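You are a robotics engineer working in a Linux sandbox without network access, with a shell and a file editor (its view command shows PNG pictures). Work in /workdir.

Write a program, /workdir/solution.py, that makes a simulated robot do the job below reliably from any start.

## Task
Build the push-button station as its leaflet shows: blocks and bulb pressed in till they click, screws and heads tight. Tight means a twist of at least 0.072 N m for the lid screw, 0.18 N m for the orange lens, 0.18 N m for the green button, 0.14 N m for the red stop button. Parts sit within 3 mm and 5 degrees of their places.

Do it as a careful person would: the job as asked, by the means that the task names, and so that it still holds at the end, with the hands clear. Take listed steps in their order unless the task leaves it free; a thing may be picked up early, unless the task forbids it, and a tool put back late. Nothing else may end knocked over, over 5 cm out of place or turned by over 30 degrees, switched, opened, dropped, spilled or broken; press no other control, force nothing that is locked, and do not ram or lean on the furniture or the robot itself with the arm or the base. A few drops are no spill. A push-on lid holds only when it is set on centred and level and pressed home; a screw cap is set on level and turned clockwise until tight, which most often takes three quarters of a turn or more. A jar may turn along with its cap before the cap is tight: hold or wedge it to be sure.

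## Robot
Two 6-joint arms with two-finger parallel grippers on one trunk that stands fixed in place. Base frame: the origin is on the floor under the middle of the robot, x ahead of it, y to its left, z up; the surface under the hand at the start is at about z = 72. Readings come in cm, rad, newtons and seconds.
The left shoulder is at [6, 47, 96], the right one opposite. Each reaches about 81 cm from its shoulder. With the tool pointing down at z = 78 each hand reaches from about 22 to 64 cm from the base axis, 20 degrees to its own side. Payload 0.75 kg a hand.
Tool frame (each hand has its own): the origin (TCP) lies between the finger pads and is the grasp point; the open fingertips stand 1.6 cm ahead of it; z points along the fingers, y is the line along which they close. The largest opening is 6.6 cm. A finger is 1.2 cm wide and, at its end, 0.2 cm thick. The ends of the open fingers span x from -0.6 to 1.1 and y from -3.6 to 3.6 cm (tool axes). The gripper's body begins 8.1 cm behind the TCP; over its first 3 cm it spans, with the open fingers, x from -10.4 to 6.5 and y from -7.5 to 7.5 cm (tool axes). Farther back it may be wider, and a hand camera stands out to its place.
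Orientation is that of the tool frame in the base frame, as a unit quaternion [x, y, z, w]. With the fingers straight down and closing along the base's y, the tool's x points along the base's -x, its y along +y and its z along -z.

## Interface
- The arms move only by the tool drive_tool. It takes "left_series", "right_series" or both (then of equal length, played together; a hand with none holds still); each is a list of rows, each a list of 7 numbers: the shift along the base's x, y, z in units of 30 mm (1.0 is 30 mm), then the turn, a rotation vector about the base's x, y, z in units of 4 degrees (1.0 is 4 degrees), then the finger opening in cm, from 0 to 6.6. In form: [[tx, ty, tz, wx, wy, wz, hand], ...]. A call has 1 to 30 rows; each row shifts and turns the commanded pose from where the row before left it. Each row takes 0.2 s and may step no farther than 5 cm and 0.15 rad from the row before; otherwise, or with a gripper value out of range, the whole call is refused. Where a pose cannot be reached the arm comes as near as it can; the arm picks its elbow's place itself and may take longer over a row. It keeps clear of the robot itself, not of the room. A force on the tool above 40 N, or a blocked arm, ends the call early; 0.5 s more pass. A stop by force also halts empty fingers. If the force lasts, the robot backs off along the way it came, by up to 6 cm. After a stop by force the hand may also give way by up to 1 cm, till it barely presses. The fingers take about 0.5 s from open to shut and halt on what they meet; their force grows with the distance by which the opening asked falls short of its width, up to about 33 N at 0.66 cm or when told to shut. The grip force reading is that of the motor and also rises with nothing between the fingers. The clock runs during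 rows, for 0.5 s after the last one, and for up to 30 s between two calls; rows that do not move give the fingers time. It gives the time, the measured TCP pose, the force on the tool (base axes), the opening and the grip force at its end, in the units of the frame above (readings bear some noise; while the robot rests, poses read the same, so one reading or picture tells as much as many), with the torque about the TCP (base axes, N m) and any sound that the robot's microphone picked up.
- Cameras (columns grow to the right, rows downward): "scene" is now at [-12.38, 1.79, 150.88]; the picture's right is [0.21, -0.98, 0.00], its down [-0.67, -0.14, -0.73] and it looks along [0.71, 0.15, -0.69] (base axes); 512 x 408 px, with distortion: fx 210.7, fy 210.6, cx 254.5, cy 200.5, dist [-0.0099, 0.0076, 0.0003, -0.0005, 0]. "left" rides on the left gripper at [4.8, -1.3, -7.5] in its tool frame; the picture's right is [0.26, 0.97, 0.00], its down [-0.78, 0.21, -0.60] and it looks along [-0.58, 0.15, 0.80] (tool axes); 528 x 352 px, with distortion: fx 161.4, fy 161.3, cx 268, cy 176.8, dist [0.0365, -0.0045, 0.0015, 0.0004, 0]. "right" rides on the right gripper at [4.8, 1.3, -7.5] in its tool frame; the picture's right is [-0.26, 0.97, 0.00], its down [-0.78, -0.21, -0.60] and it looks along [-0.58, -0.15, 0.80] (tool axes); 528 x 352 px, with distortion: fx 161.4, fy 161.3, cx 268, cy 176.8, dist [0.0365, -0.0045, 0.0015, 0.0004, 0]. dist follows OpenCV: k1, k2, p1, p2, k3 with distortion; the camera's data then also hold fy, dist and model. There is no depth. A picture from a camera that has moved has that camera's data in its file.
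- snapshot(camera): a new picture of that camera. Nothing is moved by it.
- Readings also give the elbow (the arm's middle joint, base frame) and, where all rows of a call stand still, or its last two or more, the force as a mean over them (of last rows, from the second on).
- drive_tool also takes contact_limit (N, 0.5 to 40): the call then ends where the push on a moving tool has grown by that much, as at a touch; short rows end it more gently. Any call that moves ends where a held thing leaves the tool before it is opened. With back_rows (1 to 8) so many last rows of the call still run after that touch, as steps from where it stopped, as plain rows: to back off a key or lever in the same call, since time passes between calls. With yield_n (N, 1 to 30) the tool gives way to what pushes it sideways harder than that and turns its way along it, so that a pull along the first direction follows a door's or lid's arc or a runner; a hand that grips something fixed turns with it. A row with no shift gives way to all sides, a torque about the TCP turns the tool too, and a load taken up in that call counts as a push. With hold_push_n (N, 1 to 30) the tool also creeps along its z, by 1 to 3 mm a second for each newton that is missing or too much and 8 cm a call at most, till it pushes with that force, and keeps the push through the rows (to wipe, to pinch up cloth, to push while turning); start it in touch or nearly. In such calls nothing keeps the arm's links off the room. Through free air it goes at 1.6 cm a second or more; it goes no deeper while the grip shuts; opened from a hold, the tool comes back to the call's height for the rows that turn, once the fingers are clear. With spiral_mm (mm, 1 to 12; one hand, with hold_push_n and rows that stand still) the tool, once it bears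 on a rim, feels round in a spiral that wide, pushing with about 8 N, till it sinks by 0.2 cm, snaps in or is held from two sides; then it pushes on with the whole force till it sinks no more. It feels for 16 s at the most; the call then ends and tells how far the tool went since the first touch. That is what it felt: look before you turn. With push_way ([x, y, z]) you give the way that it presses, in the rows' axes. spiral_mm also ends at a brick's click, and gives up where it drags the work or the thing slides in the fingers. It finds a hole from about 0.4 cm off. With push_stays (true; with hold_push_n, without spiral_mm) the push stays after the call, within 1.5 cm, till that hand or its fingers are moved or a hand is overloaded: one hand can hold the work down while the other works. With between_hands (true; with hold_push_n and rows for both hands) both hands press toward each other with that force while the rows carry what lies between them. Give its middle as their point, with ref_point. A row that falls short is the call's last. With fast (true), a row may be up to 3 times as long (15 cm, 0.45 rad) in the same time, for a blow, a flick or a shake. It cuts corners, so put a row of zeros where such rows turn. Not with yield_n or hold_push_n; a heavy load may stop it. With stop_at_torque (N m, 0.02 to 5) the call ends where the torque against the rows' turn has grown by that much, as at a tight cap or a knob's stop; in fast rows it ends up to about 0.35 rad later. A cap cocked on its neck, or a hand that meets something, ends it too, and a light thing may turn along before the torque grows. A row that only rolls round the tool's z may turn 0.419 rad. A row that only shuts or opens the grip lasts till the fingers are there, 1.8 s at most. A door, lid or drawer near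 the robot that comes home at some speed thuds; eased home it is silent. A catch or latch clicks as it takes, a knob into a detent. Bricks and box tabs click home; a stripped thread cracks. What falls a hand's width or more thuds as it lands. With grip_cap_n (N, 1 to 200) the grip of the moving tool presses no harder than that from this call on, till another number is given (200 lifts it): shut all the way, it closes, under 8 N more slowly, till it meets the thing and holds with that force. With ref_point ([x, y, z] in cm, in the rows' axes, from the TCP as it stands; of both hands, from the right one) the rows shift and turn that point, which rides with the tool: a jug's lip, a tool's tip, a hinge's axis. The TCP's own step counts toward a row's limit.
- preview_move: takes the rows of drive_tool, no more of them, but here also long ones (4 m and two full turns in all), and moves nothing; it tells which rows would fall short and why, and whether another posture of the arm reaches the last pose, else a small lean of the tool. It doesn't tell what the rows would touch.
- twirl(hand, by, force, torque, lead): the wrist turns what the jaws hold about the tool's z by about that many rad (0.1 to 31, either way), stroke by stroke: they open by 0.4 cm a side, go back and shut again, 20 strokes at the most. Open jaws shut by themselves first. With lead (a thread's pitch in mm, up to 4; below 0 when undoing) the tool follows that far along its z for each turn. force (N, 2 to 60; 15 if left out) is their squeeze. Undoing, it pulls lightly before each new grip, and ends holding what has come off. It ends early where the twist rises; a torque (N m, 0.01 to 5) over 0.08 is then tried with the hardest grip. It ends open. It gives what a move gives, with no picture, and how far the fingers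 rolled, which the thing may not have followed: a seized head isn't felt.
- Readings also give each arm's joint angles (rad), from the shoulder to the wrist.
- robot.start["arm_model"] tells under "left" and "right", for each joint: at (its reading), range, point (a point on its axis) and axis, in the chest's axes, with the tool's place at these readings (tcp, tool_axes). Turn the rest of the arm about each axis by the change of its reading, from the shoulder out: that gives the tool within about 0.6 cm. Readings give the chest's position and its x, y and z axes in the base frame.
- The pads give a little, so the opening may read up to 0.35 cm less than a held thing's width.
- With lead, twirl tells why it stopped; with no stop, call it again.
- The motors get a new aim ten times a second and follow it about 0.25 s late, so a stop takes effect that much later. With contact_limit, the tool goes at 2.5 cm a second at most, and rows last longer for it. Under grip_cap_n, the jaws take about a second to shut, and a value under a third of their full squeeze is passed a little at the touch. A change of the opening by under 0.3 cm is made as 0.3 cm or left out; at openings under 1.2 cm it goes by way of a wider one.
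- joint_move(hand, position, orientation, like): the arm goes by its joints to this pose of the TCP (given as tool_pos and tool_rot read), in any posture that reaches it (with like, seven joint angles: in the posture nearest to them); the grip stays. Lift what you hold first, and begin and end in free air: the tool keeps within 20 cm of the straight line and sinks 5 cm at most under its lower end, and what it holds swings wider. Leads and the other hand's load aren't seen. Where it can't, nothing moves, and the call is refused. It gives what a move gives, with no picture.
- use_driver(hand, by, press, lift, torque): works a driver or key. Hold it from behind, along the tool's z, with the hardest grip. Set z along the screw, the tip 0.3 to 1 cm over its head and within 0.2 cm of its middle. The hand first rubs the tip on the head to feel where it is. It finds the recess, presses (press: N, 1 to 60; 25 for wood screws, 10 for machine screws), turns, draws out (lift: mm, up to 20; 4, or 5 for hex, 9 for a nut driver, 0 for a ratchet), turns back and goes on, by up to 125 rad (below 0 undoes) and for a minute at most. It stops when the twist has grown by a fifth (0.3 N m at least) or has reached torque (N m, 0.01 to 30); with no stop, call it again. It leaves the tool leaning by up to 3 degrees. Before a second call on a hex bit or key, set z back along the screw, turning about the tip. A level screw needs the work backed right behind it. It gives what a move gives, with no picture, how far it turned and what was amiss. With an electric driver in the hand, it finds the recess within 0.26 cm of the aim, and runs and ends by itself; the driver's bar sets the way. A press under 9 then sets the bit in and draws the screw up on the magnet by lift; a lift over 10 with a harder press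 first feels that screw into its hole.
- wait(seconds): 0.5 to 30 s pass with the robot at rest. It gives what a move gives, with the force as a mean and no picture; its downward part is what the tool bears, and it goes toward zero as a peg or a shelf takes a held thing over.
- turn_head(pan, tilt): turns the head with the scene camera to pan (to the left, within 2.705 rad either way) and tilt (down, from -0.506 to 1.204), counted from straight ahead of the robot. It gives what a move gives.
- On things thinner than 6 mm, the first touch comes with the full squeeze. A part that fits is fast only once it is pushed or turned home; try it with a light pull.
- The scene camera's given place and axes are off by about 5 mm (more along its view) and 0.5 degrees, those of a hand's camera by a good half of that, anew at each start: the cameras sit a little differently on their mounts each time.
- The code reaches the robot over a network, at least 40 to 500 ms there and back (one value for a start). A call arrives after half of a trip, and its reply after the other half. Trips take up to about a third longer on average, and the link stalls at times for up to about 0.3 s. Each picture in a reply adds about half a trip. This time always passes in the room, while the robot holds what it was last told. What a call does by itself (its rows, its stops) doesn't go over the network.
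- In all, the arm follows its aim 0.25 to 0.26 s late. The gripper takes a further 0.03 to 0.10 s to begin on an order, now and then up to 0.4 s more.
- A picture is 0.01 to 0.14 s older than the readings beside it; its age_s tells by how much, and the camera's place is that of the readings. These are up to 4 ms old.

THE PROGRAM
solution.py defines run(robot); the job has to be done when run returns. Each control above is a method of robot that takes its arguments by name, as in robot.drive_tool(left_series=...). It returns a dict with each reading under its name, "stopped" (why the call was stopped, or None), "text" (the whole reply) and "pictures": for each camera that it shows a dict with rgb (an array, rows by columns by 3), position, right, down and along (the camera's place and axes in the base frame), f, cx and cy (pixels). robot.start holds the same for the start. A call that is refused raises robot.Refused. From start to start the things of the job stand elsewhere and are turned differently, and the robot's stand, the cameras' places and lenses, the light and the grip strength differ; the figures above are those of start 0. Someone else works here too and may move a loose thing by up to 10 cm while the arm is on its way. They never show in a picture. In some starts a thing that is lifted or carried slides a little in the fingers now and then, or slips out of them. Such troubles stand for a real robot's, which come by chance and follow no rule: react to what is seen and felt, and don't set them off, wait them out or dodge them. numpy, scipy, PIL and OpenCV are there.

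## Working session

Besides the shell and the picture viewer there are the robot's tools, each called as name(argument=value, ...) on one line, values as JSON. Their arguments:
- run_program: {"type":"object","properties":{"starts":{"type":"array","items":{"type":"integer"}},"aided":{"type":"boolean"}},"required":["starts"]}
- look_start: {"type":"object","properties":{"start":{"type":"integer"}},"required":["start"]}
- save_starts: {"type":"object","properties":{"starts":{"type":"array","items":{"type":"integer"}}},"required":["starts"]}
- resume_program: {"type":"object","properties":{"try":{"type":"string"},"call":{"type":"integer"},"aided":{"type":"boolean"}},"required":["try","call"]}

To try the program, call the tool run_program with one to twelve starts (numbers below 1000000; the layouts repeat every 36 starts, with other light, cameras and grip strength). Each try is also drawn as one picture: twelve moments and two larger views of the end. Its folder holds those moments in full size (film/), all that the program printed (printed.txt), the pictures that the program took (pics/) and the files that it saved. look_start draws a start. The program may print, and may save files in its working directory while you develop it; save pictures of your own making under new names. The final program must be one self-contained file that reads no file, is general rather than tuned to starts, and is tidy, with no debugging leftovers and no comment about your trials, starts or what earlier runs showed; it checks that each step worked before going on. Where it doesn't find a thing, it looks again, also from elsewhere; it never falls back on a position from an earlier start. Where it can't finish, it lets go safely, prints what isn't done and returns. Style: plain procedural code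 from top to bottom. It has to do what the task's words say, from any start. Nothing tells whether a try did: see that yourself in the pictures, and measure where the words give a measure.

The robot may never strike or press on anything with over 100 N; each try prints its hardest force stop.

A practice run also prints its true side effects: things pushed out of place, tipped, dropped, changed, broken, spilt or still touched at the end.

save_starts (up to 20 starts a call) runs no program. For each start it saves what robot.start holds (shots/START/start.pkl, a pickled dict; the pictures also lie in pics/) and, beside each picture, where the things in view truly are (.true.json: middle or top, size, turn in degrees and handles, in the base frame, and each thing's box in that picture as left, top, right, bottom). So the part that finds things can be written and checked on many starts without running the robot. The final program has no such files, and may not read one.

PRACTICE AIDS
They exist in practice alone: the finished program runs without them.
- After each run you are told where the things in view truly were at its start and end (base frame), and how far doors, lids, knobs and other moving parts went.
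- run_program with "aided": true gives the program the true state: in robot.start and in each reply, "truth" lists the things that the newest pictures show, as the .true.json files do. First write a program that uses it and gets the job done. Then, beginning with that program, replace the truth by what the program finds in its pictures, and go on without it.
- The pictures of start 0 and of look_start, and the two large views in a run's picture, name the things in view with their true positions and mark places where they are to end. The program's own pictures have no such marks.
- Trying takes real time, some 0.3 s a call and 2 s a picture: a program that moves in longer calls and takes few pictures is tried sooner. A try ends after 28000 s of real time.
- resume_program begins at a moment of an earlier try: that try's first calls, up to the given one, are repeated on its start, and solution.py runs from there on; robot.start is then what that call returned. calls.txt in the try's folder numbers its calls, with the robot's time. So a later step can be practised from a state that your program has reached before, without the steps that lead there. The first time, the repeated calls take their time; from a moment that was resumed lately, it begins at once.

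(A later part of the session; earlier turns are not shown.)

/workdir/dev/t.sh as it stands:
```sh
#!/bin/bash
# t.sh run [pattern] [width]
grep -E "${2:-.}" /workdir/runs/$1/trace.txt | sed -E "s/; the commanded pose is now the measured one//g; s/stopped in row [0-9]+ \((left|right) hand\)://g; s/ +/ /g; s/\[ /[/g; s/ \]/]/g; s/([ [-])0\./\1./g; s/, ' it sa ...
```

```bash
cd /workdir && for s in 7 0 1 13 2; do dev/t.sh 025_start$s "turned|curve|NOTE|SETB" 140 | sed 's/ (the readings.*heard/ heard/; s/(the readings.*//; s/ \[. the .*//'; echo; done
```

```text
[97 225s] it sank and bears again, or is held from two sides ['the left tool went since the first touch: [-.03, .13, -.44]'
[186 378s] turned [([37.1, -5.1, 77.9], -43.0)] -87.0 [.041 -.057] q6 2.794 .09 [-.4 -.6 5.3] .78
[198 410s] turned [([37.0, -5.1, 77.9], .0)] -88.0 [.057 -.034] q6 2.801 .05 [1.3 -2.3 7.8] .78
[211 444s] turned [([36.9, -5.2, 77.8], 41.0)] -88.0 [.086 -.042] q6 2.782 .07 [-1.3 -1.3 8.1] .78
[224 479s] turned [([36.9, -5.2, 77.7], 87.0)] -88.0 [.031 -.01] q6 2.78 .06 [.1 .3 7.5] .78
[237 511s] the torque grew by the amount asked
[238 511s] turned [([36.8, -5.2, 77.7], -79.0)] -88.0 [.016 -.003] q6 .553 -.06 [-.9 -1. -.6] .8
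[250 527s] turned [([36.7, -5.2, 77.7], -80.0)] -89.0 [.358 .026] q6 -.183 .0 [-.6 -1.54 3.35] .78
[260 538s] curve 2:11 4:9 6:10 9:9 11:12 14:11 16:9 20:6 22:8 24:7
[261 538s] turned [([36.7, -5.2, 77.7], -81.0)] -89.0 [.418 .079] q6 .053 .07 [.4 -1.4 2.1] .8
[271 547s] curve 27:8 29:13 32:10 34:9 36:15 39:13 41:8 44:11 47:9 49:6
[272 547s] turned [([36.7, -5.2, 77.7], -82.0)] -89.0 [.425 -.04] q6 .304 .06 [1.2 -1.6 8.4] .78
[282 557s] curve 52:8 54:11 57:8 59:11 61:10 64:7 66:14 69:7 71:14 74:11
[283 557s] turned [([36.7, -5.2, 77.7], -82.0)] -89.0 [.427 .02] q6 .561 .11 [-1. -1.4 6.3] .78
[293 568s] curve 76:15 78:8 81:12 84:13 86:16 89:13 92:15 93:14 96:12 99:14
[294 568s] turned [([36.7, -5.2, 77.7], -84.0)] -89.0 [.476 -.016] q6 .804 .14 [1.1 -2.4 10.] .8
[305 583s] turned [([36.7, -5.2, 77.7], -84.0)] -89.0 [.377 .015] q6 -.194 -.04 [-.64 .15 8.93] .74
[315 593s] curve 1:14 4:12 6:13 9:9 11:15 14:15 16:16 18:15 21:7 23:10
[316 593s] turned [([36.7, -5.2, 77.7], -90.0)] -89.0 [.455 .075] q6 .04 .1 [1.1 .7 8.3] .74
[326 604s] curve 26:9 28:14 31:14 33:10 36:10 38:11 42:9 44:12 47:7 48:9
[327 604s] turned [([36.7, -5.2, 77.7], -92.0)] -89.0 [.419 -.024] q6 .29 .09 [-.1 -.2 7.1] .74
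[337 614s] curve 51:10 54:9 57:8 58:6 61:6 64:8 66:10 69:14 71:6 74:10
[338 614s] turned [([36.7, -5.2, 77.7], -92.0)] -89.0 [.463 -.051] q6 .543 .1 [1.3 -1.1 8.] .72
[348 624s] curve 76:9 79:7 82:14 83:12 86:15 89:17 91:11 94:14 96:14 98:17
[349 624s] turned [([36.7, -5.2, 77.7], -96.0)] -89.0 [.49 -.031] q6 .791 .17 [-.4 . 9.] .74

[193 356s] it sank and bears again, or is held from two sides ['the right tool went since the first touch: [-.24, .46, -3.0]'
[217 399s] turned [] -89.0 [.312 -.044] q6 -2.779 .01 [-1.2 . 3.5] .0
[232 433s] turned [] -89.0 [.266 -.236] q6 -2.784 .03 [-.4 -.9 6.] .0
[247 466s] turned [] -89.0 [.155 .062] q6 -2.777 .02 [-2.7 .7 3.7] .0
[263 500s] turned [] -89.0 [.234 -.475] q6 -2.773 .08 [-.5 -2. 8.7] .0
[277 530s] turned [] -89.0 [.27 .073] q6 -2.77 .03 [-2. 1.7 1.5] .0
[290 561s] turned [] -89.0 [.26 -.308] q6 -2.766 .06 [.1 . .2] .0
[303 590s] turned [] -89.0 [.439 -.304] q6 -2.761 .04 [-1.9 .8 8.] .0
[315 609s] turned [] -89.0 [.334 -.103] q6 .222 .01 [-.29 .55 2.37] .0
[325 618s] curve 2:3 4:4 7:6 10:2 12:5 14:5 17:4 20:0 22:3 24:5
[326 618s] turned [] -89.0 [.266 -.1] q6 -.022 .05 [-1.6 1.3 3.7] .0
[336 626s] curve 27:4 30:6 32:2 34:2 37:7 40:4 42:9 45:3 47:0 50:7
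[337 626s] turned [] -89.0 [.229 -.139] q6 -.276 .07 [-1.6 .1 2.8] .0
[347 635s] curve 52:3 55:2 57:5 60:5 63:0 64:5 67:8 69:6 72:7 75:8
[348 635s] turned [] -89.0 [.226 -.015] q6 -.525 .08 [-.5 -.4 8.6] .0
[358 643s] curve 77:8 80:6 82:10 85:9 87:3 90:7 92:2 95:2 97:4 100:4
[359 643s] turned [] -89.0 [.233 .016] q6 -.78 .04 [-5.1 2. 5.4] .0
[370 657s] turned [] -89.0 [.353 -.109] q6 .218 .03 [-.44 .4 .7] .0
[380 666s] curve 2:-2 4:1 8:1 10:1 12:3 15:2 17:5 19:7 22:5 25:2
[381 666s] turned [] -89.0 [.253 -.102] q6 -.031 .02 [-1.2 .9 1.6] .0
[391 674s] curve 27:4 30:0 33:1 34:4 37:6 40:9 43:2 45:7 47:2 50:6
[392 674s] turned [] -89.0 [.202 -.118] q6 -.281 .06 [.2 . 2.1] .0
[402 683s] curve 52:4 55:4 57:4 60:3 63:3 65:5 67:5 71:2 72:2 75:6
[403 683s] turned [] -89.0 [.106 -.264] q6 -.534 .06 [.2 1. 3.1] .0
[413 691s] curve 77:3 80:6 83:5 85:4 87:10 90:2 92:5 95:4 97:3 100:5
[414 691s] turned [] -89.0 [.052 -.255] q6 -.784 .05 [-1.2 1.3 4.3] .0

[208 405s] SETBACK the white plate was not found

[232 454s] turned [([38.6, .4, 81.1], -143.0)] -87.0 [-.011 -.051] q6 -2.862 .05 [-.8 1.5 .] 3.63
[249 493s] turned [([38.6, .4, 81.0], -103.0)] -87.0 [.109 -.026] q6 -2.862 .08 [1. -1.3 1.1] 3.65
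[265 527s] the torque grew by the amount asked
[266 527s] turned [([38.6, .4, 81.0], -171.0)] -87.0 [.033 .023] q6 1.55 -.21 [1.5 -1.1 1.9] 3.63
[278 543s] turned [([38.7, .4, 81.0], -171.0)] -87.0 [.549 -.038] q6 .137 .0 [-2.36 2.45 3.05] 3.62
[288 554s] curve 2:24 4:22 7:25 9:29 12:31 14:29 16:26 19:29 22:30 24:35
[289 554s] turned [([38.6, .4, 81.0], 177.0)] -87.0 [.59 -.036] q6 -.103 .35 [. -1.8 6.9] 3.61
[299 564s] curve 26:42 28:53 30:59 33:67 35:73 38:56 41:49 43:56 46:46 49:45
[300 564s] turned [([38.6, .4, 81.0], 177.0)] -87.0 [.631 .021] q6 -.353 .45 [-2.2 .5 1.5] 3.63
[310 574s] curve 51:37 54:30 57:24 59:26 61:32 63:48 65:54 68:58 71:69 73:71
[311 574s] turned [([38.6, .4, 81.0], 177.0)] -87.0 [.708 .01] q6 -.591 .71 [-.8 -3.5 5.1] 3.63
[321 585s] curve 75:74 78:62 81:65 84:53 86:55 89:49 91:51 94:43 97:40 99:41
[322 585s] turned [([38.6, .4, 81.0], 177.0)] -87.0 [.672 -.007] q6 -.853 .41 [-3.4 .8 2.6] 3.62
[335 604s] turned [([38.6, .4, 81.0], 177.0)] -87.0 [.408 -.018] q6 .138 .03 [-.88 .94 1.4] 3.63
[345 614s] curve 1:57 4:51 6:50 9:43 11:43 13:37 17:30 19:23 22:30 24:37
[346 614s] turned [([38.6, .4, 81.0], 177.0)] -87.0 [.507 -.019] q6 -.101 .37 [.6 -1.7 1.2] 3.61
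[356 625s] curve 26:47 28:58 31:59 33:72 35:70 38:54 41:55 43:48 46:43 48:39
[357 625s] turned [([38.5, .5, 81.0], 177.0)] -87.0 [.614 .028] q6 -.346 .39 [.4 -4.6 7.3] 3.64
[367 635s] curve 51:42 54:38 57:32 60:28 62:26 64:42 66:48 68:62 70:71 73:75
[368 635s] turned [([38.5, .5, 81.0], 176.0)] -88.0 [.587 .015] q6 -.59 .75 [-.8 -2.4 3.2] 3.62
[378 646s] curve 75:84 79:57 81:58 83:61 86:50 88:56 92:52 94:47 97:45 100:39
[379 646s] turned [([38.5, .5, 81.0], 176.0)] -88.0 [.573 .002] q6 -.858 .39 [-2. -2.4 5.1] 3.63

[246 445s] turned [([37.4, 3.1, 80.6], 9.0)] -88.0 [.067 -.008] q6 -2.806 .03 [-1.3 1.8 .3] 2.88
[260 473s] turned [([37.3, 3.1, 80.4], 48.0)] -88.0 [.15 -.016] q6 -2.803 .1 [-1.2 -1.4 1.5] 2.88
[273 501s] the torque grew by the amount asked
[274 501s] turned [([37.4, 3.1, 80.4], -27.0)] -88.0 [.086 .055] q6 1.398 -.2 [.4 -1.2 3.2] 2.88
[289 521s] turned [([37.4, 3.1, 80.4], -27.0)] -88.0 [.268 .046] q6 .192 -.06 [-.39 1.6 2.88] 2.85
[299 529s] curve 1:20 3:28 5:28 8:32 10:38 12:40 15:51 17:52 20:58 22:54
[300 529s] turned [([37.4, 3.1, 80.4], -37.0)] -88.0 [.233 .023] q6 -.03 .54 [-1.8 3.4 3.] 2.88
[310 537s] curve 25:48 28:44 30:43 32:44 35:39 37:42 41:41 43:37 45:35 48:37
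[311 537s] turned [([37.4, 3.1, 80.4], -38.0)] -88.0 [.317 .01] q6 -.289 .37 [-.2 .1 2.1] 2.88
[321 545s] curve 50:38 53:36 54:37 58:40 61:35 63:35 65:36 68:39 70:41 72:45
[322 545s] turned [([37.4, 3.1, 80.4], -38.0)] -88.0 [.352 .009] q6 -.531 .45 [-1.7 2.2 2.4] 2.88
[332 554s] curve 74:44 78:46 80:40 83:42 85:46 87:46 90:39 92:48 95:45 97:43
[333 554s] turned [([37.4, 3.1, 80.4], -39.0)] -88.0 [.311 .026] q6 -.778 .43 [-.8 .3 1.8] 2.88
[345 569s] turned [([37.4, 3.1, 80.4], -38.0)] -88.0 [.354 .02] q6 .195 -.08 [-.16 1.34 3.3] 2.88
[355 578s] curve 0:32 3:32 5:29 8:31 10:32 13:28 15:38 18:45 20:52 22:50
[356 578s] turned [([37.4, 3.1, 80.4], -39.0)] -88.0 [.361 .017] q6 -.028 .5 [-.5 -1. 2.1] 2.85
[366 586s] curve 25:52 28:48 30:50 32:43 35:45 38:47 41:41 43:46 45:38 48:33
[367 586s] turned [([37.4, 3.1, 80.4], -40.0)] -88.0 [.378 .031] q6 -.283 .33 [-.3 . 2.5] 2.88
[377 594s] curve 51:35 53:37 55:38 58:39 60:41 63:39 66:35 68:37 70:36 72:40
[378 594s] turned [([37.4, 3.1, 80.4], -40.0)] -88.0 [.272 .016] q6 -.528 .4 [-1.7 1. 2.2] 2.88
[388 602s] curve 75:39 78:44 80:45 82:38 86:37 88:44 90:41 92:42 95:44 98:41
[389 602s] turned [([37.4, 3.1, 80.4], -41.0)] -88.0 [.315 .011] q6 -.784 .41 [-.7 .1 2.4] 2.88
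```

```bash
cd /workdir && ls -la . src dev && wc -l src/* && cat solution.py
```

```text
.:
total 40
drwxr-xr-x  9 agent agent 4096 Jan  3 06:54 .
drwxr-xr-x 22 root  root  4096 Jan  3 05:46 ..
drwxr-xr-x  3 agent agent 4096 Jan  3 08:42 dev
drwxr-xr-x  2 agent agent 4096 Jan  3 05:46 pics
drwxr-xr-x 51 agent agent 4096 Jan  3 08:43 runs
drwxr-xr-x 42 agent agent 4096 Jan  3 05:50 shots
-rw-r--r--  1 agent agent 1871 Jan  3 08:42 solution.py
drwxr-xr-x  2 agent agent 4096 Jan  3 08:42 src
drwxr-xr-x  3 agent agent 4096 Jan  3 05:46 start0
drwxr-xr-x  2 agent agent 4096 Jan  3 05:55 v

dev:
total 49284
drwxr-xr-x 3 agent agent     4096 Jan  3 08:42 .
drwxr-xr-x 9 agent agent     4096 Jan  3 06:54 ..
drwxr-xr-x 2 agent agent     4096 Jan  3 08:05 __pycache__
-rw-r--r-- 1 agent agent     1137 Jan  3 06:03 a1.py
-rw-r--r-- 1 agent agent      620 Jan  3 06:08 a2.py
-rw-r--r-- 1 agent agent      394 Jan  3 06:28 a3.py
-rw-r--r-- 1 agent agent      584 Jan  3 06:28 a4.py
-rw-r--r-- 1 agent agent      664 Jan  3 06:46 a5.py
-rw-r--r-- 1 agent agent      354 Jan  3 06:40 a6.py
-rw-r--r-- 1 agent agent      469 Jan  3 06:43 a7.py
-rw-r--r-- 1 agent agent     6937 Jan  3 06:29 ba.py
-rw-r--r-- 1 agent agent     2019 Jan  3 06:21 base.py
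-rw-r--r-- 1 agent agent     1153 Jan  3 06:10 c1.py
-rw-r--r-- 1 agent agent     3646 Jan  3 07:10 cell_13.pkl
-rw-r--r-- 1 agent agent     3819 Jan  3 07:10 cell_24.pkl
-rw-r--r-- 1 agent agent     3472 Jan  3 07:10 cell_32.pkl
-rw-r--r-- 1 agent agent     1163 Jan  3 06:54 cov.py
-rw-r--r-- 1 agent agent 50255352 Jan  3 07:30 cs_bulb.pkl
-rw-r--r-- 1 agent agent     1734 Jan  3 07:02 d1.py
-rw-r--r-- 1 agent agent      647 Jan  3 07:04 d2.py
-rw-r--r-- 1 agent agent     1122 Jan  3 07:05 d3.py
-rw-r--r-- 1 agent agent      845 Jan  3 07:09 d4.py
-rw-r--r-- 1 agent agent     3224 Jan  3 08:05 devrun.py
-rw-r--r-- 1 agent agent     2788 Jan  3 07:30 dim.py
-rw-r--r-- 1 agent agent     2550 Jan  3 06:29 dims2.json
-rw-r--r-- 1 agent agent     3128 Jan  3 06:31 dims_new.json
-rw-r--r-- 1 agent agent     2750 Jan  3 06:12 e1.py
-rw-r--r-- 1 agent agent     2830 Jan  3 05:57 ex.py
-rw-r--r-- 1 agent agent      305 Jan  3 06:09 f1.py
-rw-r--r-- 1 agent agent     3091 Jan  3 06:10 f2.py
-rw-r--r-- 1 agent agent      967 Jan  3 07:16 h1.py
-rw-r--r-- 1 agent agent      423 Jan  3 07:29 h2.py
-rw-r--r-- 1 agent agent     2436 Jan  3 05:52 kin.py
-rw-r--r-- 1 agent agent      497 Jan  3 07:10 m.py
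-rw-r--r-- 1 agent agent     2737 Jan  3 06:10 mdl.py
-rw-r--r-- 1 agent agent      675 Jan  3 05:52 mont.py
-rw-r--r-- 1 agent agent      784 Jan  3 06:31 ov.py
-rw-r--r-- 1 agent agent      908 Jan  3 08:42 p1.py
-rw-r--r-- 1 agent agent     1044 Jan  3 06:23 rs.py
-rw-r--r-- 1 agent agent     1426 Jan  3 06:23 rs2.py
-rw-r--r-- 1 agent agent      273 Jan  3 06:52 s1.py
-rw-r--r-- 1 agent agent      430 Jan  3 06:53 s2.py
-rw-r--r-- 1 agent agent      544 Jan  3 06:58 s3.py
-rw-r--r-- 1 agent agent     2030 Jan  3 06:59 s4.py
-rw-r--r-- 1 agent agent     1018 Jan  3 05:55 show.py
-rw-r--r-- 1 agent agent     4866 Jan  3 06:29 shp.py
-rwxr-xr-x 1 agent agent      319 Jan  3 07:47 t.sh
-rw-r--r-- 1 agent agent      498 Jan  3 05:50 tr.py
-rw-r--r-- 1 agent agent      736 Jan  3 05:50 tr2.py
-rw-r--r-- 1 agent agent      348 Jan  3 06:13 z1.py

src:
total 120
drwxr-xr-x 2 agent agent  4096 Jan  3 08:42 .
drwxr-xr-x 9 agent agent  4096 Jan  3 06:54 ..
-rw-r--r-- 1 agent agent   326 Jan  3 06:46 00_head.py
-rw-r--r-- 1 agent agent  3662 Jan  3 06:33 10_geometry.py
-rw-r--r-- 1 agent agent  3750 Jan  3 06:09 20_shapes.py
-rw-r--r-- 1 agent agent  5282 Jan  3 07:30 25_kit.py
-rw-r--r-- 1 agent agent  3652 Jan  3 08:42 27_parts.py
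-rw-r--r-- 1 agent agent  8061 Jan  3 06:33 30_vision.py
-rw-r--r-- 1 agent agent  8945 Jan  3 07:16 40_arm.py
-rw-r--r-- 1 agent agent  3740 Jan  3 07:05 45_room.py
-rw-r--r-- 1 agent agent  9790 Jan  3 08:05 50_survey.py
-rw-r--r-- 1 agent agent 13410 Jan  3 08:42 60_finding.py
-rw-r--r-- 1 agent agent  6182 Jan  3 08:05 70_planning.py
-rw-r--r-- 1 agent agent  4939 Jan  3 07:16 80_handling.py
-rw-r--r-- 1 agent agent  5339 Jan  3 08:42 85_fitting.py
-rw-r--r-- 1 agent agent  1244 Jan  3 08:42 86_tightening.py
-rw-r--r-- 1 agent agent  4341 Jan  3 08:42 87_station.py
    9 src/00_head.py
  110 src/10_geometry.py
   81 src/20_shapes.py
   83 src/25_kit.py
   53 src/27_parts.py
  152 src/30_vision.py
  199 src/40_arm.py
   67 src/45_room.py
  189 src/50_survey.py
  246 src/60_finding.py
  105 src/70_planning.py
  109 src/80_handling.py
  112 src/85_fitting.py
   27 src/86_tightening.py
   87 src/87_station.py
 1629 total
import sys; sys.path.insert(0,'/workdir/dev')
from devrun import *
def explore(cell,name):
    R=cell['robot']; part=PARTS[name]; spot=cell['poses'][name][:3,3]; need,_,width=THREADS[name]
    arm=min(cell['arms'].values(),key=lambda a:upright_cost(a,np.array([*spot[:2],81.]))); hand=arm['hand']
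    def tr(tag):
        v=photograph(cell,arm); ts=[t for t in R.last['truth'] if np.linalg.norm((t['centre']-spot)[:2])<2.5 and t['name'][-4:]==name[-4:]]
        g=sight_station(cell,v)@shift(part['place'])
        debug(tag,cell,[(t['centre'],t['yaw']) for t in ts],R.truth['station case']['yaw'],apply(inverse(tool_pose(arm)),g[:3,3])[:2],'q6',arm['q'][5],arm['moment'][2],arm['force'],arm['gap']); return g
    make_way(cell,arm)
    for k in range(7):
        take_upright(cell,arm,name,-2.8,.1)
        stop=turn(cell,arm,.2,28,stop_at_torque=need*.8); tr('turned'); release(cell,arm,width+1.2)
        if stop: break
    checkpoint(cell,'snug')
    for rep in range(2):
        take_upright(cell,arm,name,-.2,PAD_X); q0=arm['q'][5]; out=[]; tr('turned')
        for k in range(40):
            stop=turn(cell,arm,.025,1); out.append('%.0f:%.0f'%(abs(arm['q'][5]-q0)*100,arm['moment'][2]*100))
            if k%10==9 or stop: debug('curve',cell,' '.join(out)); out=[]; tr('turned')
            if stop: break
        release(cell,arm,width+1.2)
def run(robot):
    cell=begin(robot); checkpoint(cell,'begin')
    try:
        install(cell,'lid'); bring_case_near(cell); checkpoint(cell,'berth')
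        s=int(os.getcwd().split('start')[-1])
        for name in {7:['right screw'],0:['left screw'],1:['white plate','orange lens'],13:['red plate','red stop button'],2:['black plate','green button']}[s]:
            install(cell,name); checkpoint(cell,name)
            if name in THREADS: explore(cell,name)
    except Setback as e: debug('SETBACK',cell,e); print(e)
```

```bash
cd /workdir && cat src/00_head.py src/10_geometry.py src/20_shapes.py src/25_kit.py src/27_parts.py
```

```text
"""Builds the push-button station: blocks, bulb, lid, screws, legend plates and heads, in the leaflet's order."""

from itertools import product
from math import acos, atan2, cos, degrees, hypot, pi, radians, sin

import cv2
import numpy as np
from scipy.spatial import ConvexHull
from scipy.spatial.transform import Rotation
# ---------------------------------------------------------------- poses and arm geometry

X, Y, Z = np.eye(3)
DOWN = np.diag([-1.0, 1.0, -1.0])
SIDE = {"left": 1.0, "right": -1.0}
UPPER_ARM, FOREARM, HAND = np.array([5.955, 0.0, 30.0]), 30.0, 19.975
JOINT_LOW = np.array([-3.054, -1.815, 0.035, -3.054, -1.832, -3.054])
JOINT_HIGH = np.array([3.054, 1.2217, 3.106, 3.054, 2.199, 3.054])


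def unit(v):
    return np.asarray(v, float) / (np.linalg.norm(v, axis=-1, keepdims=True) + 1e-12)


def rot_x(a):
    return np.array([[1, 0, 0], [0, cos(a), -sin(a)], [0, sin(a), cos(a)]])


def rot_y(a):
    return np.array([[cos(a), 0, sin(a)], [0, 1, 0], [-sin(a), 0, cos(a)]])


def rot_z(a):
    return np.array([[cos(a), -sin(a), 0], [sin(a), cos(a), 0], [0, 0, 1]])


def rot(vector):
    return cv2.Rodrigues(np.asarray(vector, float))[0]


def rot_vector(R):
    return Rotation.from_matrix(R).as_rotvec()


def pose(R=np.eye(3), p=(0, 0, 0)):
    T = np.eye(4)
    T[:3, :3], T[:3, 3] = R, p
    return T


def shift(p):
    return pose(p=p)


def standing(x, y, z, yaw=0.0):
    return pose(rot_z(yaw), (x, y, z))


def yaw_of(T):
    return atan2(T[1, 0], T[0, 0])


def inverse(T):
    return pose(T[:3, :3].T, -T[:3, :3].T @ T[:3, 3])


def apply(T, points):
    return np.asarray(points, float) @ T[:3, :3].T + T[:3, 3]


def nudge(T, step):
    """T shifted by step[:3] and turned about its own origin by step[3:]."""
    return pose(rot(step[3:]) @ T[:3, :3], T[:3, 3] + step[:3])


def difference(A, B):
    """The step that nudges B onto A."""
    return np.r_[A[:3, 3] - B[:3, 3], rot_vector(A[:3, :3] @ B[:3, :3].T)]


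def shoulder(hand):
    return np.array([6.0, 47.0 * SIDE[hand], 96.0])


def arm_chain(hand, q):
    """The tool pose, and the axis and a point of each joint."""
    way = -SIDE[hand]
    waist = rot_z(way * q[0])
    elbow = shoulder(hand) + waist @ rot_y(q[1]) @ UPPER_ARM
    forearm = waist @ rot_y(q[1] + q[2]) @ rot_z(way * q[3])
    wrist = elbow + FOREARM * forearm[:, 2]
    tool = forearm @ rot_y(q[4]) @ rot_z(way * q[5])
    axes = [way * Z, waist[:, 1], waist[:, 1], way * forearm[:, 2], forearm[:, 1], way * tool[:, 2]]
    points = [shoulder(hand), shoulder(hand), elbow, wrist, wrist, wrist]
    return pose(tool, wrist + HAND * tool[:, 2]), np.array(axes), np.array(points)


def forward(hand, q):
    return arm_chain(hand, q)[0]


def jacobian(hand, q):
    T, axes, points = arm_chain(hand, q)
    return np.vstack([np.cross(axes, T[:3, 3] - points).T, axes.T])


def joints_for(hand, T):
    """Joint angles (elbow up, wrist bent down) for one or many tool poses; beyond reach the arm is straight."""
    way, upper, bend = -SIDE[hand], hypot(UPPER_ARM[0], UPPER_ARM[2]), atan2(UPPER_ARM[0], UPPER_ARM[2])
    x, y, z = np.moveaxis(T[..., :3, 3] - HAND * T[..., :3, 2] - shoulder(hand), -1, 0)
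    fold = np.arccos(np.clip((x * x + y * y + z * z - upper ** 2 - FOREARM ** 2) / (2 * upper * FOREARM), -1, 1))
    heading = np.arctan2(y, x)
    lean = np.arctan2(np.hypot(x, y), z) - np.arctan2(FOREARM * np.sin(fold), upper + FOREARM * np.cos(fold))
    cos_h, sin_h, cos_p, sin_p = (f(a)[..., None] for a in (heading, lean + fold) for f in (np.cos, np.sin))
    outward = cos_h * T[..., 0, :3] + sin_h * T[..., 1, :3]
    under = cos_p * outward - sin_p * T[..., 2, :3]
    aside = cos_h * T[..., 1, :3] - sin_h * T[..., 0, :3]
    along = sin_p * outward + cos_p * T[..., 2, :3]
    return np.stack([way * heading, lean - bend, fold + bend, way * np.arctan2(aside[..., 2], under[..., 2]),
                     np.arccos(along[..., 2].clip(-1, 1)), way * np.arctan2(along[..., 1], -along[..., 0])], axis=-1)
# ---------------------------------------------------------------- shapes
# A shape has "edges" (rows of point, direction, the two face normals, sharpness and length)
# and "solids" (convex bodies, as their corners and their face planes).

def edge_rows(a, b, normal_1, normal_2, sharp, spacing):
    a, b = np.asarray(a, float), np.asarray(b, float)
    length = np.linalg.norm(b - a)
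    count = max(1, round(length / spacing))
    points = a + np.outer((np.arange(count) + 0.5) / count, b - a)
    return np.c_[points, np.tile(np.r_[unit(b - a), normal_1, normal_2, sharp, length / count], (count, 1))]


def join(*shapes):
    return {"edges": np.vstack([s["edges"] for s in shapes]), "solids": [b for s in shapes for b in s["solids"]]}


def moved(shape, T):
    edges, R = shape["edges"].copy(), T[:3, :3]
    edges[:, :12] = (edges[:, :12].reshape(-1, 3) @ R.T).reshape(-1, 12)
    edges[:, :3] += T[:3, 3]
    back = inverse(T)
    return {"edges": edges, "solids": [(apply(T, corners), planes @ back) for corners, planes in shape["solids"]]}


def hull(corners):
    """A convex body without edges: it only hides things and stands in the way."""
    found = ConvexHull(corners)
    planes = np.unique(found.equations.round(5), axis=0)
    return {"edges": np.zeros((0, 14)), "solids": [(found.points[found.vertices], planes)]}


def filler(xs, ys, zs):
    return hull([(x, y, z) for x in xs for y in ys for z in zs])


def rectangle(xs, ys):
    return [(xs[0], ys[0]), (xs[1], ys[0]), (xs[1], ys[1]), (xs[0], ys[1])]


def circle(x, y, radius, count=24):
    return [(x + radius * cos(2 * pi * k / count), y + radius * sin(2 * pi * k / count)) for k in range(count)]


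def marking(outline, z, spacing=0.3, closed=True):
    """A line that is seen from above."""
    pairs = zip(outline, outline[1:] + outline[:1] * closed)
    return {"edges": np.vstack([edge_rows((*a, z), (*b, z), Z, Z, 1, spacing) for a, b in pairs]), "solids": []}


def prism(outline, zs, spacing=0.25):
    """The edges of an upright body with an anticlockwise outline."""
    points = np.c_[outline, np.zeros(len(outline))]
    following = np.roll(points, -1, axis=0)
    normals = unit(np.cross(following - points, Z))
    rows = []
    for k, (a, b) in enumerate(zip(points, following)):
        rows += [edge_rows(a + zs[0] * Z, b + zs[0] * Z, normals[k], -Z, 1, spacing),
                 edge_rows(a + zs[1] * Z, b + zs[1] * Z, normals[k], Z, 1, spacing),
                 edge_rows(a + zs[0] * Z, a + zs[1] * Z, normals[k], normals[k - 1], 1, spacing)]
    return {"edges": np.vstack(rows), "solids": []}


def box(xs, ys, zs, spacing=0.25):
    return join(prism(rectangle(xs, ys), zs, spacing), filler(xs, ys, zs))


def lathe(profile, sharp=(), count=32, spacing=0.15):
    """A convex turned body from (radius, z) pairs, bottom to top; sharp lists the rims that show as lines."""
    profile = np.array(profile, float)
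    steps = np.diff(profile, axis=0)
    slopes = np.vstack([[0, -1], unit(np.c_[steps[:, 1], -steps[:, 0]]), [0, 1]])
    half = pi / count
    ahead, behind = rot_z(half), rot_z(-half)
    points = np.c_[profile[:, 0] * (1 + half ** 2 / 3), 0 * profile[:, 0], profile[:, 1]]
    normals = np.c_[slopes[:, 0], 0 * slopes[:, 0], slopes[:, 1]]
    rows = [edge_rows(behind @ p, ahead @ p, normals[k], normals[k + 1], k in sharp, 9) for k, p in enumerate(points)]
    rows += [edge_rows(ahead @ a, ahead @ b, n, ahead @ ahead @ n, 0, spacing)
             for a, b, n in zip(points, points[1:], normals[1:])]
    wedge = {"edges": np.vstack(rows), "solids": []}
    body = hull([(*xy, z) for radius, z in profile for xy in circle(0, 0, radius, 12)])
    return join(body, *[moved(wedge, pose(rot_z(2 * half * k))) for k in range(count)])
# ---------------------------------------------------------------- the kit and the gripper (cm)
# Each part has its origin in the middle of its foot, z up and x away from the robot, as it sits in the station.

TABLE, BOARD_TOP = 72.0, 72.9
PITCH, SCREW_SPAN, SEAT_FLOOR, CASE_TOP, LID_TOP, COLLAR_TOP, TOWER_TOP = 4.6, 7.8, 1.1, 3.46, 2.88, 3.86, 3.28


def block_shape(*extras):
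    outline = [(-1.89, 0), (1.89, 0), (1.89, 2.14), (0.89, 2.14), (0.89, TOWER_TOP), (-0.89, TOWER_TOP),
               (-0.89, 2.14), (-1.89, 2.14)]
    return join(moved(prism(outline, (-0.89, 0.89)), pose(rot_x(pi / 2))),
                filler((-1.89, 1.89), (-0.89, 0.89), (0, 2.14)), filler((-0.89, 0.89), (-0.89, 0.89), (2, TOWER_TOP)),
                *extras)


def case_shape():
    shapes = [box((-5.44, 5.44), (-11.44, 11.44), (0, 0.63), 0.5), filler((-1, 1), (8.8, 10.6), (0.8, 3)),
              prism(rectangle((-2.9, 2.9), (-8.8, 8.8)), (0.63, CASE_TOP), 0.5)]
    for side in (1, -1):
        shapes += [filler((2.3 * side, 2.9 * side), (-6.7, 6.7), (0, 3.85)),
                   filler((-2.9, 2.9), (6.7 * side, 8.8 * side), (0, CASE_TOP)),
                   filler((-2, 2), (6.4 * side, 6.7 * side), (3.2, 3.85)),
                   marking(circle(0, SCREW_SPAN * side, 0.28, 10), CASE_TOP)]
    for y in (-PITCH, 0, PITCH):
        shapes += [marking(rectangle((-a, a), (y - b, y + b)), 1.53, 0.4) for a, b in ((1.92, 0.95), (2.17, 1.19))]
    return join(*shapes)


def lid_shape():
    collar = join(lathe([(1.09, LID_TOP), (1.09, COLLAR_TOP)], (0,), 24, 0.3), marking(circle(0, 0, 0.76), COLLAR_TOP))
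    return join(box((-2.9, 2.9), (-8.8, 8.8), (0, LID_TOP), 0.5),
                *[moved(collar, shift(y * Y)) for y in (-PITCH, 0, PITCH)],
                *[marking(circle(0, y, 0.29, 10), LID_TOP) for y in (-SCREW_SPAN, SCREW_SPAN)])


def plate_shape():
    rim, bore = circle(0, 0, 1.57, 40), circle(0, 0, 1.14, 40)
    ring = [hull([(*line[k - j], z) for line in (rim, bore) for j in (0, 2, 4) for z in (0, 0.18)]) for k in range(0, 40, 4)]
    return join(box((-2.9, -1.8), (-1.53, 1.53), (0, 0.85), 0.2), filler((-1.8, -1.19), (-1.53, 1.53), (0, 0.14)), *ring,
                marking(rim[-15:] + rim[:16], 0.18, closed=False), marking(bore, 0.18),
                *[marking([(-1.19, 1.05 * side), (-1.19, 1.53 * side), (-1.8, 1.53 * side)], 0.14, 0.2, False)
                  for side in (1, -1)])


def fingers(gap):
    return join(*[moved(FINGER, np.diag([1.0, side, 1, 1]) @ shift(gap / 2 * Y)) for side in (1, -1)])


BOARD = join(marking(rectangle((-16.4, 16.4), (-36.88, 36.88)), 0, 1.0), filler((-16.5, 16.5), (-37, 37), (-0.9, -0.01)),
             box((-0.48, 2.5), (-23, -15), (0, 2.38), 0.5))
CASE, LID, PLATE = case_shape(), lid_shape(), plate_shape()
RIBS = join(*[marking([(-2.7, y + aside), (-1.4, y + aside)], LID_TOP + 0.05, closed=False)
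              for y in (-PITCH, 0, PITCH) for aside in (-1.72, 1.72)])
SWITCH_BLOCK = block_shape(box((-0.29, 0.29), (-0.29, 0.29), (TOWER_TOP, 3.78)))
LAMP_BLOCK = block_shape(marking(circle(0, 0, 0.49, 16), TOWER_TOP))
BULB = join(lathe([(0.6, 1.05), (0.59, 2.13), (0.36, 2.56)], (0, 2), 24), lathe([(0.44, 0), (0.44, 1.05)], (), 24))
SCREW = join(lathe([(0.43, 3.65), (0.43, 3.9), (0.36, 3.98)], (), 24), lathe([(0.23, 0), (0.23, 3.65)], (), 16))
LENS = join(lathe([(1.46, 1.18), (1.43, 2.04), (0.9, 2.55), (0.3, 2.7)], (0,)), lathe([(1.48, 0), (1.48, 1.18)]))
GREEN_BUTTON = join(lathe([(1.5, 1.12), (1.5, 1.45)], (0,)), lathe([(1.1, 1.45), (1.1, 1.84)], (1,)),
                    lathe([(1.5, 0), (1.5, 1.12)]))
STOP_BUTTON = join(lathe([(1.48, 1.53), (1.88, 1.74), (1.88, 2.46), (1.3, 2.8), (0.3, 2.88)], (0,)),
                   lathe([(1.48, 0), (1.48, 1.53)]))

SCREW_HOLES = np.array([(1, -16.8, 3), (1, -21.2, 3)])
BULB_HOLDER = filler((-7.5, -4.5), (15.7, 18.7), (0, 0.8))
SCREWDRIVER = join(filler((7.2, 10.8), (-35, -22.5), (0, 3.2)), filler((8.4, 9.6), (-22.5, -14), (0, 1.9)))
LABEL = filler((-16.3, -14.8), (-5.8, 5.8), (-0.2, 0.1))
LEAFLET = hull([(x, y, z) for x, z in ((22, -1), (35, 26), (45, -1)) for y in (-33, 27)])
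DECK = filler((-20, 19), (-62, 62), (TABLE, 83.4))
FIXTURES = join(BOARD, BULB_HOLDER, SCREWDRIVER, LABEL)

PAD_X, FINGER_TIP = 0.32, 1.6
FINGER_LINES = [((0.81, 0, 1.6), (-0.17, 0, 1.6)), ((-0.17, -0.01, 1.6), (-2.52, 0.646, -4.986)),
                ((0.825, 0.227, 1.587), (1.828, 2.365, -3.386)), ((0.214, 0.206, -0.224), (0.984, 0.622, -4.282)),
                ((-1.643, 0.729, -5.591), (1.649, 0.757, -5.576))]
FINGER = join({"edges": np.vstack([edge_rows(a, b, X, -X, 1, 0.12) for a, b in FINGER_LINES]), "solids": []},
              hull([(0.9, -0.06, 1.66), (-0.27, -0.06, 1.66), (0.9, 0.28, 1.66), (-0.27, 0.28, 1.66), (2.15, 0.5, -4),
                    (1.95, 2.55, -3.7), (-2.75, 0.62, -5.4), (-2.5, 2.7, -5.4), (-1.9, 2.5, -3.6), (2, 0.65, -5.6)]),
              hull([(x, y, z) for x, z in ((1.9, -3.7), (2.8, -4.6), (2.85, -5.4), (2.2, -7.5), (-2.2, -7.5), (-2.6, -5.4))
                    for y in (0.55, 2.8)]))
RAIL = filler((-2, 1.5), (-8, 8), (-9, -6.7))
MOUNT = {"left": pose(rot_z(radians(75.16)) @ rot_x(radians(-36.62)), (4.93, -1.35, -7.43)),
         "right": pose(rot_z(radians(104.84)) @ rot_x(radians(-36.64)), (4.86, 1.16, -7.48))}
# ---------------------------------------------------------------- the parts
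# A kind of part has: how many of its solids carry its colour, the sides that it can rest on (as the part's own
# upward direction), in how many turns it looks the same, and its grips (middle, closing axis, width, cost).

def kind(shape, tinted, rests, turns, entry, grips, steady=2):
    corners = np.vstack([corners for corners, _ in shape["solids"]])
    middle = (corners.min(0) + corners.max(0)) / 2
    return {"shape": shape, "paint": [(solid[0], k < tinted) for k, solid in enumerate(shape["solids"])],
            "rests": unit(rests), "steady": steady, "turns": turns, "entry": entry, "grips": grips, "corners": corners,
            "middle": middle, "radius": np.linalg.norm(corners - middle, axis=1).max(),
            "lying height": 0.55 * np.ptp(corners, axis=0).min()}


def block_kind(shape, height):
    return kind(shape, 2, [Z, Y, X], 2, 0.43, [((0, 0, 2.8), X, 1.78, 0), ((0, 0, 2.3), Y, 1.78, 0), ((0, 0, 1.2), Y, 1.78, 0.2),
                                         ((0, 0, 1.2), X, 3.78, 0.2), ((1.55, 0, 1.07), Z, 2.14, 0.8),
                                         ((0, 0, height / 2), Z, height, 0.5)])


def head_kind(shape, tinted, height, width, lean):
    head = kind(shape, tinted, [Z, X + lean * Z, -Z], ROUND, 0.8, [((0, 0, height), Y, width, 0)])
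    head["paint"].append((np.c_[circle(0, 0, 1.05, 12), np.zeros(12)], True))
    return head


ROUND = 24
LAMP, SWITCH = block_kind(LAMP_BLOCK, TOWER_TOP), block_kind(SWITCH_BLOCK, 3.78)
PILOT_BULB = kind(BULB, 1, [X, Z], ROUND, 0.85, [((0, 0, 1.75), Y, 1.18, 0)], 1)
COVER = kind(LID, 1, [Z], 1, 0.39, [((0, 0, 3.6), axis, 2.18, 0) for axis in (X, Y)])
LID_SCREW = kind(SCREW, 2, [X + 0.055 * Z], ROUND, 3.65, [((0, 0, 3.8), Y, 0.86, 0)])
LEGEND = kind(PLATE, 12, [Z, X, -Z - 0.2 * X], 1, 0.98, [((-2.35, 0, 0.7), Y, 3.06, 0), ((-2.35, 0, 0.8), X, 1.1, 0.5)])
STATION = kind(CASE, 0, [Z], 1, 0, [((0, y, 2.6), X, 5.8, 0) for y in (-7, 7)])

PARTS = {
    "white lamp block": {**LAMP, "colour": "white", "place": (0, PITCH, SEAT_FLOOR)},
    "green switch block": {**SWITCH, "colour": "green", "place": (0, 0, SEAT_FLOOR)},
    "red switch block": {**SWITCH, "colour": "red", "place": (0, -PITCH, SEAT_FLOOR)},
    "bulb": {**PILOT_BULB, "colour": "cream", "place": (0, PITCH, SEAT_FLOOR + TOWER_TOP - 0.85)},
    "lid": {**COVER, "colour": "yellow", "place": (0, 0, CASE_TOP)},
    "left screw": {**LID_SCREW, "colour": "steel", "place": (0, SCREW_SPAN, CASE_TOP + LID_TOP - 3.65)},
    "right screw": {**LID_SCREW, "colour": "steel", "place": (0, -SCREW_SPAN, CASE_TOP + LID_TOP - 3.65)},
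    "white plate": {**LEGEND, "colour": "white", "place": (0, PITCH, CASE_TOP + LID_TOP)},
    "black plate": {**LEGEND, "colour": "black", "place": (0, 0, CASE_TOP + LID_TOP)},
    "red plate": {**LEGEND, "colour": "red", "place": (0, -PITCH, CASE_TOP + LID_TOP)},
    "green button": {**head_kind(GREEN_BUTTON, 2, 0.9, 3.0, 0), "colour": "green", "place": (0, 0, CASE_TOP + LID_TOP + 0.18)},
    "orange lens": {**head_kind(LENS, 1, 1.2, 2.96, 0), "colour": "orange", "place": (0, PITCH, CASE_TOP + LID_TOP + 0.18)},
    "red stop button": {**head_kind(STOP_BUTTON, 1, 2.1, 3.76, 0.23), "colour": "red",
                        "place": (0, -PITCH, CASE_TOP + LID_TOP + 0.18)},
}

# For threaded parts: the twist that is asked for, the height of the fingertips over the foot, and the width there.
THREADS = {"left screw": (0.072, 3.73, 0.86), "right screw": (0.072, 3.73, 0.86), "green button": (0.18, 0.95, 3.0),
           "orange lens": (0.18, 1.0, 2.96), "red stop button": (0.14, 1.85, 3.76)}
```

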